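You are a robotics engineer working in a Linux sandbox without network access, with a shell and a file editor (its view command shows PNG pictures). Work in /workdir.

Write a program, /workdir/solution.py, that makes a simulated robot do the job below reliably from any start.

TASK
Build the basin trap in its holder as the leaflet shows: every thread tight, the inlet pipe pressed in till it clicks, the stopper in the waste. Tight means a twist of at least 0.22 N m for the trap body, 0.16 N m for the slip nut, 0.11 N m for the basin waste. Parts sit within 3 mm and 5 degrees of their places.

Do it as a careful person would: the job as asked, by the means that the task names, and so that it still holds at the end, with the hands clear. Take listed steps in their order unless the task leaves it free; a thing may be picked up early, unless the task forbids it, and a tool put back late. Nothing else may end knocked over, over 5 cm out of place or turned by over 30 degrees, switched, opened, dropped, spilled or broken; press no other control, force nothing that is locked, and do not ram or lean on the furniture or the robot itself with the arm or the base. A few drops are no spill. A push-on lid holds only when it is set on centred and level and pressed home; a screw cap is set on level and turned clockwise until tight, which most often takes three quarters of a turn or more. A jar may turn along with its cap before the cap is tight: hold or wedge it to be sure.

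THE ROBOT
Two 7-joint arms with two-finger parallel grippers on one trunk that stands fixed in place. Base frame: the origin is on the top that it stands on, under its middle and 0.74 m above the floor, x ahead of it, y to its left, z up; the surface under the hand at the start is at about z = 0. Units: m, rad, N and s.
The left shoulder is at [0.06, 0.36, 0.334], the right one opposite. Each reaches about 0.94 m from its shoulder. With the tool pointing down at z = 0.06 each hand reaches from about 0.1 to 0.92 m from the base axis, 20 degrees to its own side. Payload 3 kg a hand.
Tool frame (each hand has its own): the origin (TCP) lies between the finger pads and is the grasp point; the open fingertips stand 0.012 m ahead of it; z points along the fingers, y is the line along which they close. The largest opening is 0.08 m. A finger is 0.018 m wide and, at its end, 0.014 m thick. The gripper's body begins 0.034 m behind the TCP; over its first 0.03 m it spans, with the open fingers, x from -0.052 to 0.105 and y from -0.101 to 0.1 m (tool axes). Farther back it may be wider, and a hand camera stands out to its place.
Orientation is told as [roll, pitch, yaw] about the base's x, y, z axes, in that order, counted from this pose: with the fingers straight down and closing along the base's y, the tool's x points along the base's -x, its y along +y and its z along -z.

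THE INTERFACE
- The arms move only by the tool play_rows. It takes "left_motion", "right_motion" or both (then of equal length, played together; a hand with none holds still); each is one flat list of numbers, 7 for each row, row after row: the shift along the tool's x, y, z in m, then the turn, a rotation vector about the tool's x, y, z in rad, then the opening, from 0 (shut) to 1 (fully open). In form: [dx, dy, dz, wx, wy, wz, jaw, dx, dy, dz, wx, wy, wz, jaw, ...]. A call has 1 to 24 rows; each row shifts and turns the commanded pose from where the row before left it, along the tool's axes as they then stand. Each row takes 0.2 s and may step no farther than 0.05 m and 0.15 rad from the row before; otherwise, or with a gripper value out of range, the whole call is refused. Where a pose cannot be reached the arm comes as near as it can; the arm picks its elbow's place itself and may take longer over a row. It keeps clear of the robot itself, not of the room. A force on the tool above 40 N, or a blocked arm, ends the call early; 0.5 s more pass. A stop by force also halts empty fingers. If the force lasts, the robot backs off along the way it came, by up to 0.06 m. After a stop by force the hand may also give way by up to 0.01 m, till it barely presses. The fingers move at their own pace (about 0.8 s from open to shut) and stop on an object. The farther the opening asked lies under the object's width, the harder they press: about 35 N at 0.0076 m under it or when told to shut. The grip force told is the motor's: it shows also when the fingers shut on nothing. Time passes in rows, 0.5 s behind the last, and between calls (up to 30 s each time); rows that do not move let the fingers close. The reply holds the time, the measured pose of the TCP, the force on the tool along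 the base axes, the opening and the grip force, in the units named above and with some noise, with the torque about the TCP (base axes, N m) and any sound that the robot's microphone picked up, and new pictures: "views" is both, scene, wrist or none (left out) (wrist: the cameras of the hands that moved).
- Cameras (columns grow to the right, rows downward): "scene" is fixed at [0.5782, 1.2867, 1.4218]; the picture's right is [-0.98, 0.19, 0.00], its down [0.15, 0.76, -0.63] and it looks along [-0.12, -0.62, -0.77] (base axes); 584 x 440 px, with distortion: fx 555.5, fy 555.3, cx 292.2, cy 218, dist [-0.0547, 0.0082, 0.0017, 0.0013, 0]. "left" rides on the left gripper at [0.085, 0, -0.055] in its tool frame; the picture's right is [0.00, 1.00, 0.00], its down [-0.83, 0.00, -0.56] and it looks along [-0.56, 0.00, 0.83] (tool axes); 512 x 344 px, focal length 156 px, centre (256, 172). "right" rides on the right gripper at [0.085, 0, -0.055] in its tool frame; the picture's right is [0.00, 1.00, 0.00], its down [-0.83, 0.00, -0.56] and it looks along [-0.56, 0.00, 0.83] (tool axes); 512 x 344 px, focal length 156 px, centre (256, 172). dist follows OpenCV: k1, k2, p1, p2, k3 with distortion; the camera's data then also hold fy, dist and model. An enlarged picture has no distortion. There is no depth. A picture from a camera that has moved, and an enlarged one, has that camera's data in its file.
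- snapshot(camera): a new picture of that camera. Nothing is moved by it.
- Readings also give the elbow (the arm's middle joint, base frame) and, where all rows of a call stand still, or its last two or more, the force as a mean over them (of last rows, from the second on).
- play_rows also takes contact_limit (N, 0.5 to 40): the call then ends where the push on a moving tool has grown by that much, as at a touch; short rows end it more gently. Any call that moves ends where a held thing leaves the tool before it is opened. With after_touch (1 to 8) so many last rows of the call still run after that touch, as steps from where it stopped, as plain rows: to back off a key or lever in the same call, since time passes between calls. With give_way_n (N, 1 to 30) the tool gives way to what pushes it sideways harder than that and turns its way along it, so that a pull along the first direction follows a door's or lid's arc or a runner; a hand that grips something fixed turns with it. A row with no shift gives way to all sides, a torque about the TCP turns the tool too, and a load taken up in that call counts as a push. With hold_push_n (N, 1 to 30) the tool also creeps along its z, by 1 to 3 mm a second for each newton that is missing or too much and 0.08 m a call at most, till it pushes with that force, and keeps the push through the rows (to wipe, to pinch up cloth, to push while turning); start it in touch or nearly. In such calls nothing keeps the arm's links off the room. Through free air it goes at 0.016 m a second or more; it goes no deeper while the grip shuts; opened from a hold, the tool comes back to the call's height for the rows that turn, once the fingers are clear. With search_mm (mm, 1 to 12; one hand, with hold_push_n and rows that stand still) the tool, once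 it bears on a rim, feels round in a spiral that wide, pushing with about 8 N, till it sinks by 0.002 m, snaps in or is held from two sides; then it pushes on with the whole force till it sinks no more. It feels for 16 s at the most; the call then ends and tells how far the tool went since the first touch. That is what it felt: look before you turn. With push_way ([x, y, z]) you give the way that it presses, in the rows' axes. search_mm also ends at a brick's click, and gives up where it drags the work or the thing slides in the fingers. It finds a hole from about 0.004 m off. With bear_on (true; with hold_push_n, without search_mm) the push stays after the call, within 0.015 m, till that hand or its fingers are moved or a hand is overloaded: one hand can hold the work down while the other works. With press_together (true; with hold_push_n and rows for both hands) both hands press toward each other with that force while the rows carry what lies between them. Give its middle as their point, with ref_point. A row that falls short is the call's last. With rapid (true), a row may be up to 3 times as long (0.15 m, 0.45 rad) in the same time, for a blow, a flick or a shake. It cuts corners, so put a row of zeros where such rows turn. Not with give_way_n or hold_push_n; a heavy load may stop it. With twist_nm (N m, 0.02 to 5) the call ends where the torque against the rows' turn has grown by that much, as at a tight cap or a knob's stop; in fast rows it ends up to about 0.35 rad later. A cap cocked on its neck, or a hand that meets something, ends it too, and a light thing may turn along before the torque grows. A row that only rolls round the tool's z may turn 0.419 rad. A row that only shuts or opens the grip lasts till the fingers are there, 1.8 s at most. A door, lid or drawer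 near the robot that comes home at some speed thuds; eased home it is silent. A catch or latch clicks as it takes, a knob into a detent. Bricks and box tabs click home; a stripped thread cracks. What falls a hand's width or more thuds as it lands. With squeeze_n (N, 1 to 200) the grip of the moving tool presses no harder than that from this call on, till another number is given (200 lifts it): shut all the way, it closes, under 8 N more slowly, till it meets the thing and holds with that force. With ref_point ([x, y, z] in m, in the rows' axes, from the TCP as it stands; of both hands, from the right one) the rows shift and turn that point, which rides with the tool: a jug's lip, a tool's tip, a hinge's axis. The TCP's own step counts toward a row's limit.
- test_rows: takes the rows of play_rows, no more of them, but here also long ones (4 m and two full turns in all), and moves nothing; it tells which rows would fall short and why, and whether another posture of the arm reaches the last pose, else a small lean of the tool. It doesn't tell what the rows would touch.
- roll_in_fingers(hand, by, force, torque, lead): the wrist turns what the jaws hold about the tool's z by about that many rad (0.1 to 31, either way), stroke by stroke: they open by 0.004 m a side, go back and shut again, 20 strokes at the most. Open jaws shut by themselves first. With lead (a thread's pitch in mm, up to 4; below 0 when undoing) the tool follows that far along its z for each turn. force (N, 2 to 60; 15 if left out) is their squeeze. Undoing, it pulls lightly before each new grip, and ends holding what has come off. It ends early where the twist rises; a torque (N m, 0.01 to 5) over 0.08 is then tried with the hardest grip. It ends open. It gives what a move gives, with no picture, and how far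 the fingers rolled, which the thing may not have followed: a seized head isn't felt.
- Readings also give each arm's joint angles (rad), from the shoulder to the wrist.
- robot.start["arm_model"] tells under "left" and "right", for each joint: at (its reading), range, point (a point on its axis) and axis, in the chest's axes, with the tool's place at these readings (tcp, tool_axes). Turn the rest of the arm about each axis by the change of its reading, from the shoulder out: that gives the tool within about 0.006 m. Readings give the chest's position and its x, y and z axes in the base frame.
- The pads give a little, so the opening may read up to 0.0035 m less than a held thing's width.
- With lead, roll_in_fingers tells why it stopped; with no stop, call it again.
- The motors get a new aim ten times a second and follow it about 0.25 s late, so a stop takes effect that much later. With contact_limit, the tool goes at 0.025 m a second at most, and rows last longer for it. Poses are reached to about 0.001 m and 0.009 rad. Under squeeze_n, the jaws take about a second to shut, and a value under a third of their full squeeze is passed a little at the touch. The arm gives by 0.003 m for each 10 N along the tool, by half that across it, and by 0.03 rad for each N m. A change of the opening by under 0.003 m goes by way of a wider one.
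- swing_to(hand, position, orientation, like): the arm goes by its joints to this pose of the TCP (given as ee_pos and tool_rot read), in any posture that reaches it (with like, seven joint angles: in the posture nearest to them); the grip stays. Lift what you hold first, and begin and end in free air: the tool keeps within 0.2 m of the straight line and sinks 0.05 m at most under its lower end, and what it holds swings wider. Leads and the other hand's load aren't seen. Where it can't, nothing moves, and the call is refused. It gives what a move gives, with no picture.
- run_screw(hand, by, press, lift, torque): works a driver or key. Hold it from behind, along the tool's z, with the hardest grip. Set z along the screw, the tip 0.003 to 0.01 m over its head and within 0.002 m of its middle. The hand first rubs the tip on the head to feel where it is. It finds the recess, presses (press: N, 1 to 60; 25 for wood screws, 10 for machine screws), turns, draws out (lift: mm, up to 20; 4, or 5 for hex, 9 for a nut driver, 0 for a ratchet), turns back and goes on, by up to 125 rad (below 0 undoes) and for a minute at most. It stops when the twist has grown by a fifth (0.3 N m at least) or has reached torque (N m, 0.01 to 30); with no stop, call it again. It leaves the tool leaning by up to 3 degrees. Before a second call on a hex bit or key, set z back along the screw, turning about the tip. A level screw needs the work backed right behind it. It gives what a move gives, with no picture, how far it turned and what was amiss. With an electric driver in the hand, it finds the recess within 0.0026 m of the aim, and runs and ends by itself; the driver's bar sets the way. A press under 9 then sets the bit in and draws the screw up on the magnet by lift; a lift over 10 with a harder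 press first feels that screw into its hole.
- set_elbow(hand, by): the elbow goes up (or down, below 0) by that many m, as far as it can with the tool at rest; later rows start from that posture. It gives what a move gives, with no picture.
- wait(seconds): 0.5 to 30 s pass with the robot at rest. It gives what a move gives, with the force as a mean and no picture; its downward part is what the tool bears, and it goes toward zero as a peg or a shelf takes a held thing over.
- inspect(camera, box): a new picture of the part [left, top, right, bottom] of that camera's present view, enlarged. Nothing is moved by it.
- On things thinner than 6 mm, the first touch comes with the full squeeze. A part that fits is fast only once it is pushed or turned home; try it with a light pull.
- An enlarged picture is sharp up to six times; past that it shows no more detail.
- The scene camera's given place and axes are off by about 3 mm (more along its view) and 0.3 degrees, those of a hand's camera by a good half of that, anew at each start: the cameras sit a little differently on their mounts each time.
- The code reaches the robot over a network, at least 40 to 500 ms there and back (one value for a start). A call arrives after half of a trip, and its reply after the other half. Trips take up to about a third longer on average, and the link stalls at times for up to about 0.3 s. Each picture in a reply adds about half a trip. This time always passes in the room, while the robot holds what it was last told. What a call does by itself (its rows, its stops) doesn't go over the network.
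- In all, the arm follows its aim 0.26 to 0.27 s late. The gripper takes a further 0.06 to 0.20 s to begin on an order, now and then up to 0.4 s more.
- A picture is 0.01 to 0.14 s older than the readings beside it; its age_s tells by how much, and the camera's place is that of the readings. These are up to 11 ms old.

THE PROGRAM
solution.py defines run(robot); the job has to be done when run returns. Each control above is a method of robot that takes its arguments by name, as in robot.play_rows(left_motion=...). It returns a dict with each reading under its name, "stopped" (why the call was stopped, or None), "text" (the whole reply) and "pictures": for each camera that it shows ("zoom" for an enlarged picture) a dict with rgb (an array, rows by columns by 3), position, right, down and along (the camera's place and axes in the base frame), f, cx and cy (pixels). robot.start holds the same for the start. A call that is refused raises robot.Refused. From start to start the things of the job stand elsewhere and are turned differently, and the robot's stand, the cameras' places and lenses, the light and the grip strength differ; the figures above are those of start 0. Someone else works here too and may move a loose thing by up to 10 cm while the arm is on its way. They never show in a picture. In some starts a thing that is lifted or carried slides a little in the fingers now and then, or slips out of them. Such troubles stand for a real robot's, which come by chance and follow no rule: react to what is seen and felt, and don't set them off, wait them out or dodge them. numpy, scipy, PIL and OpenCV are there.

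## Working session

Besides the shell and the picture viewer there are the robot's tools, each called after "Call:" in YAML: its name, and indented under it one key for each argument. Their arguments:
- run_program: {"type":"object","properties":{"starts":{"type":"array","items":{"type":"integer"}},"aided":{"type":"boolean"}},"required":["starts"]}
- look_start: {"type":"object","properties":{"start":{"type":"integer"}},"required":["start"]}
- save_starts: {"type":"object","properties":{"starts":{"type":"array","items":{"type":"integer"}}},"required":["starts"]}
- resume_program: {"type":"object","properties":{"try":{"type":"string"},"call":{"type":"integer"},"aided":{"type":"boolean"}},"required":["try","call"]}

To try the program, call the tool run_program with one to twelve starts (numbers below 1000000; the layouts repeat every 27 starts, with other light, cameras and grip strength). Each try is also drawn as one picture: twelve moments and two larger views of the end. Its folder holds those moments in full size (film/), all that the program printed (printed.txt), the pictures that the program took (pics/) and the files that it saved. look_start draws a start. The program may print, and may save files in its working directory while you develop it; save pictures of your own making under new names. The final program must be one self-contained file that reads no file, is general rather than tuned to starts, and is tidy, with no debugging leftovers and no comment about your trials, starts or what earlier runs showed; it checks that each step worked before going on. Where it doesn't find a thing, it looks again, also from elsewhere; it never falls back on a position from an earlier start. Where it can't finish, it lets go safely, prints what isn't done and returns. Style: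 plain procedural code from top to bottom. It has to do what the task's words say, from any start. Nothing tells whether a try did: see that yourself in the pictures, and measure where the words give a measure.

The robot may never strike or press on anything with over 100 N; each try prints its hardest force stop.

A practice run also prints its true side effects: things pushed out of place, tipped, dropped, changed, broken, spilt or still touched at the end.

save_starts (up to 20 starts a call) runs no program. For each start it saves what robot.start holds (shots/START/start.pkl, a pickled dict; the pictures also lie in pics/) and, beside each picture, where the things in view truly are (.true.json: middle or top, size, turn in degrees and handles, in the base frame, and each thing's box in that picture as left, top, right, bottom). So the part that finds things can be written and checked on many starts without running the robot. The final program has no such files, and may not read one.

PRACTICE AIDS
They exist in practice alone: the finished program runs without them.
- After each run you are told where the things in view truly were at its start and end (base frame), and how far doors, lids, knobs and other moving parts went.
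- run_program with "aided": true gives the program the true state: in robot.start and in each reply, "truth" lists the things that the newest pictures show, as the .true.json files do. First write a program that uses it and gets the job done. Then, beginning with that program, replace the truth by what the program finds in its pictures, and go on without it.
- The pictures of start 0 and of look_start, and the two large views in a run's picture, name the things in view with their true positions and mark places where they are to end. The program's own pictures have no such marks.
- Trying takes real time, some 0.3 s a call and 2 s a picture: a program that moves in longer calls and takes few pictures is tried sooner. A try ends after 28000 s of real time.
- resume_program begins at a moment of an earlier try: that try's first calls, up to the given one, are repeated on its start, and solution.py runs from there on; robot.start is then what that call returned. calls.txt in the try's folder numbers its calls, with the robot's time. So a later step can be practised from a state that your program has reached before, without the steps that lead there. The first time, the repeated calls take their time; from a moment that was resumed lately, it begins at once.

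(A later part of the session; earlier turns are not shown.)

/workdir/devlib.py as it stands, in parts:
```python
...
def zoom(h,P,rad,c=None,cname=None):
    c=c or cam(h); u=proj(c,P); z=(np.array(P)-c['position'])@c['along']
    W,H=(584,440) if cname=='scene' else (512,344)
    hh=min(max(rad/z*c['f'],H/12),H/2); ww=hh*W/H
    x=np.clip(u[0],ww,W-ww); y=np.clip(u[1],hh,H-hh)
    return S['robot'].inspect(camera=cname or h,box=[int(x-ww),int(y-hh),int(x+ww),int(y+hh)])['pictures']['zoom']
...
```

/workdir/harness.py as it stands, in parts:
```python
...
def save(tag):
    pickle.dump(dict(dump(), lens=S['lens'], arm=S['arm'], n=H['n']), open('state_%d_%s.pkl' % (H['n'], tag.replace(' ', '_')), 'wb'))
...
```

Call:
run_program:
  starts: [20,21,22,23]

```text
start 20: the program ran to its end; ended at 1044 s after 450 calls; force stops 0; side effects: none; picture: runs/048_start20/film.png
truly, at the start (base frame, m): trap cup middle [0.46, 0.05, 0.026], turned -159.0 degrees; hair catcher middle [0.694, 0.343, 0.026], turned -19.0 degrees; cup seal middle [0.399, 0.423, 0.02], turned -106.0 degrees; neck seal middle [0.378, 0.351, 0.021], turned -106.0 degrees; waste washer middle [0.36, 0.283, 0.02], turned -106.0 degrees; waste stopper middle [0.276, 0.23, 0.014], turned 78.0 degrees; trap body middle [0.585, 0.218, 0.037], turned 43.0 degrees; slip nut middle [0.162, -0.16, 0.012], turned -17.0 degrees; inlet pipe middle [0.263, 0.116, 0.024], turned 60.0 degrees; basin waste middle [0.285, -0.043, 0.019], turned -70.0 degrees; trap leaflet middle [0.509, -0.151, 0.133], turned -140.0 degrees; seal board middle [0.38, 0.355, 0.009], turned -106.0 degrees
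truly, at the end (base frame, m): trap cup middle [0.346, 0.148, 0.036], turned -137.0 degrees; hair catcher middle [0.346, 0.149, 0.049], turned -80.0 degrees; cup seal middle [0.347, 0.149, 0.052], turned -149.0 degrees; dip pipe middle [0.346, 0.148, 0.095], turned -177.0 degrees; neck seal middle [0.346, 0.148, 0.134], turned -178.0 degrees; waste washer middle [0.345, 0.148, 0.171], turned -128.0 degrees; waste stopper middle [0.346, 0.148, 0.215], turned 75.0 degrees; trap body middle [0.337, 0.139, 0.091], turned -135.0 degrees; slip nut middle [0.346, 0.149, 0.13], turned 125.0 degrees; inlet pipe middle [0.346, 0.148, 0.158], turned 143.0 degrees; basin waste middle [0.346, 0.148, 0.191], turned 128.0 degrees; seal board middle [0.38, 0.355, 0.009], turned -106.0 degrees; trap leaflet middle [0.509, -0.151, 0.133], turned -140.0 degrees
Done: trap cup
Done: hair catcher
Done: cup seal
Done: trap body
Done: dip pipe
Done: neck seal
Done: slip nut
Done: inlet pipe
Done: waste washer
Done: basin waste
Done: waste stopper

start 21: the program ran to its end; ended at 1315 s after 573 calls; force stops 0; side effects: none; picture: runs/048_start21/film.png
truly, at the start (base frame, m): trap cup middle [0.449, 0.323, 0.026], turned 101.0 degrees; hair catcher middle [0.399, 0.181, 0.026], turned 121.0 degrees; cup seal middle [0.294, 0.362, 0.02], turned -97.0 degrees; dip pipe middle [0.314, -0.141, 0.055], turned 133.0 degrees; neck seal middle [0.284, 0.287, 0.021], turned -97.0 degrees; waste washer middle [0.275, 0.218, 0.02], turned -97.0 degrees; waste stopper middle [0.192, 0.062, 0.014], turned -97.0 degrees; trap body middle [0.199, 0.24, 0.04], turned 121.0 degrees; slip nut middle [0.112, 0.075, 0.012], turned 98.0 degrees; inlet pipe middle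 [0.273, 0.062, 0.024], turned 110.0 degrees; basin waste middle [0.366, -0.235, 0.019], turned -87.0 degrees; trap leaflet middle [0.602, 0.023, 0.133], turned -91.0 degrees; seal board middle [0.285, 0.292, 0.009], turned -97.0 degrees
truly, at the end (base frame, m): trap cup middle [0.34, 0.05, 0.036], turned 28.0 degrees; hair catcher middle [0.34, 0.051, 0.049], turned 75.0 degrees; cup seal middle [0.34, 0.051, 0.052], turned -94.0 degrees; dip pipe middle [0.34, 0.05, 0.095], turned 92.0 degrees; neck seal middle [0.341, 0.05, 0.134], turned -91.0 degrees; waste washer middle [0.34, 0.051, 0.171], turned -154.0 degrees; waste stopper middle [0.34, 0.051, 0.215], turned -96.0 degrees; trap body middle [0.339, 0.037, 0.091], turned -94.0 degrees; slip nut middle [0.34, 0.05, 0.13], turned -36.0 degrees; inlet pipe middle [0.34, 0.05, 0.158], turned 109.0 degrees; basin waste middle [0.34, 0.05, 0.191], turned 91.0 degrees; trap leaflet middle [0.602, 0.023, 0.133], turned -91.0 degrees; seal board middle [0.285, 0.292, 0.009], turned -97.0 degrees
Done: trap cup
Done: hair catcher
Done: cup seal
Done: trap body
Done: dip pipe
Done: neck seal
Done: slip nut
Done: inlet pipe
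Done: waste washer
Done: basin waste
Done: waste stopper

start 22: the program ran to its end; ended at 1273 s after 575 calls; force stops 0; side effects: none; picture: runs/048_start22/film.png
truly, at the start (base frame, m): trap cup middle [0.494, 0.231, 0.026], turned 126.0 degrees; hair catcher middle [0.534, 0.07, 0.026], turned 43.0 degrees; cup seal middle [0.367, 0.4, 0.02], turned -124.0 degrees; dip pipe middle [0.184, -0.113, 0.055], turned 169.0 degrees; neck seal middle [0.325, 0.338, 0.021], turned -124.0 degrees; waste washer middle [0.286, 0.28, 0.02], turned -124.0 degrees; waste stopper middle [0.238, 0.197, 0.014], turned -150.0 degrees; trap body middle [0.595, 0.358, 0.037], turned 47.0 degrees; slip nut middle [0.119, -0.021, 0.012], turned 6.0 degrees; inlet pipe middle [0.295, 0.007, 0.024], turned 3.0 degrees; basin waste middle [0.088, 0.147, 0.019], turned 27.0 degrees; trap leaflet middle [0.426, -0.219, 0.133], turned -155.0 degrees; seal board middle [0.328, 0.342, 0.009], turned -124.0 degrees
truly, at the end (base frame, m): trap cup middle [0.276, 0.078, 0.036], turned -16.0 degrees; hair catcher middle [0.276, 0.078, 0.049], turned 72.0 degrees; dip pipe middle [0.275, 0.078, 0.095], turned 170.0 degrees; neck seal middle [0.275, 0.078, 0.134], turned 28.0 degrees; waste washer middle [0.275, 0.079, 0.171], turned 99.0 degrees; waste stopper middle [0.276, 0.077, 0.215], turned -161.0 degrees; trap body middle [0.267, 0.069, 0.091], turned -135.0 degrees; slip nut middle [0.276, 0.078, 0.13], turned 164.0 degrees; inlet pipe middle [0.275, 0.078, 0.158], turned -107.0 degrees; basin waste middle [0.275, 0.078, 0.191], turned 34.0 degrees; trap leaflet middle [0.426, -0.219, 0.133], turned -155.0 degrees; seal board middle [0.328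, 0.342, 0.009], turned -124.0 degrees
Done: trap cup
Done: hair catcher
Done: cup seal
Done: trap body
Trying again: the dip pipe slipped from the fingers
Trying again: no arm can reach the dip pipe
Done: dip pipe
Done: neck seal
Done: slip nut
Done: inlet pipe
Done: waste washer
Done: basin waste
Done: waste stopper

start 23: the program ran to its end; ended at 1016 s after 469 calls; force stops 0; side effects: none; picture: runs/048_start23/film.png
truly, at the start (base frame, m): trap cup middle [0.375, 0.39, 0.026], turned 78.0 degrees; hair catcher middle [0.25, -0.02, 0.026], turned 13.0 degrees; cup seal middle [0.273, 0.401, 0.02], turned -95.0 degrees; dip pipe middle [0.325, -0.158, 0.055], turned 168.0 degrees; neck seal middle [0.266, 0.327, 0.021], turned -95.0 degrees; waste washer middle [0.26, 0.257, 0.02], turned -95.0 degrees; waste stopper middle [0.098, 0.107, 0.014], turned -178.0 degrees; trap body middle [0.383, 0.186, 0.037], turned -32.0 degrees; slip nut middle [0.414, -0.213, 0.012], turned 126.0 degrees; inlet pipe middle [0.184, -0.146, 0.024], turned 67.0 degrees; basin waste middle [0.411, -0.008, 0.019], turned -58.0 degrees; trap leaflet middle [0.6, 0.148, 0.133], turned -100.0 degrees; seal board middle [0.267, 0.332, 0.009], turned -95.0 degrees
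truly, at the end (base frame, m): trap cup middle [0.339, 0.05, 0.036], turned 30.0 degrees; hair catcher middle [0.339, 0.05, 0.049], turned 16.0 degrees; cup seal middle [0.339, 0.05, 0.052], turned 64.0 degrees; dip pipe middle [0.339, 0.05, 0.095], turned 0.0 degrees; neck seal middle [0.339, 0.05, 0.134], turned 39.0 degrees; waste washer middle [0.338, 0.05, 0.171], turned 136.0 degrees; waste stopper middle [0.338, 0.05, 0.215], turned 167.0 degrees; trap body middle [0.34, 0.037, 0.091], turned -88.0 degrees; slip nut middle [0.339, 0.05, 0.13], turned 108.0 degrees; inlet pipe middle [0.339, 0.05, 0.158], turned -67.0 degrees; basin waste middle [0.339, 0.05, 0.191], turned -44.0 degrees; trap leaflet middle [0.6, 0.148, 0.133], turned -100.0 degrees; seal board middle [0.267, 0.332, 0.009], turned -95.0 degrees
Done: trap cup
Done: hair catcher
Done: cup seal
Done: trap body
Done: dip pipe
Done: neck seal
Done: slip nut
Done: inlet pipe
Done: waste washer
Done: basin waste
Done: waste stopper
```

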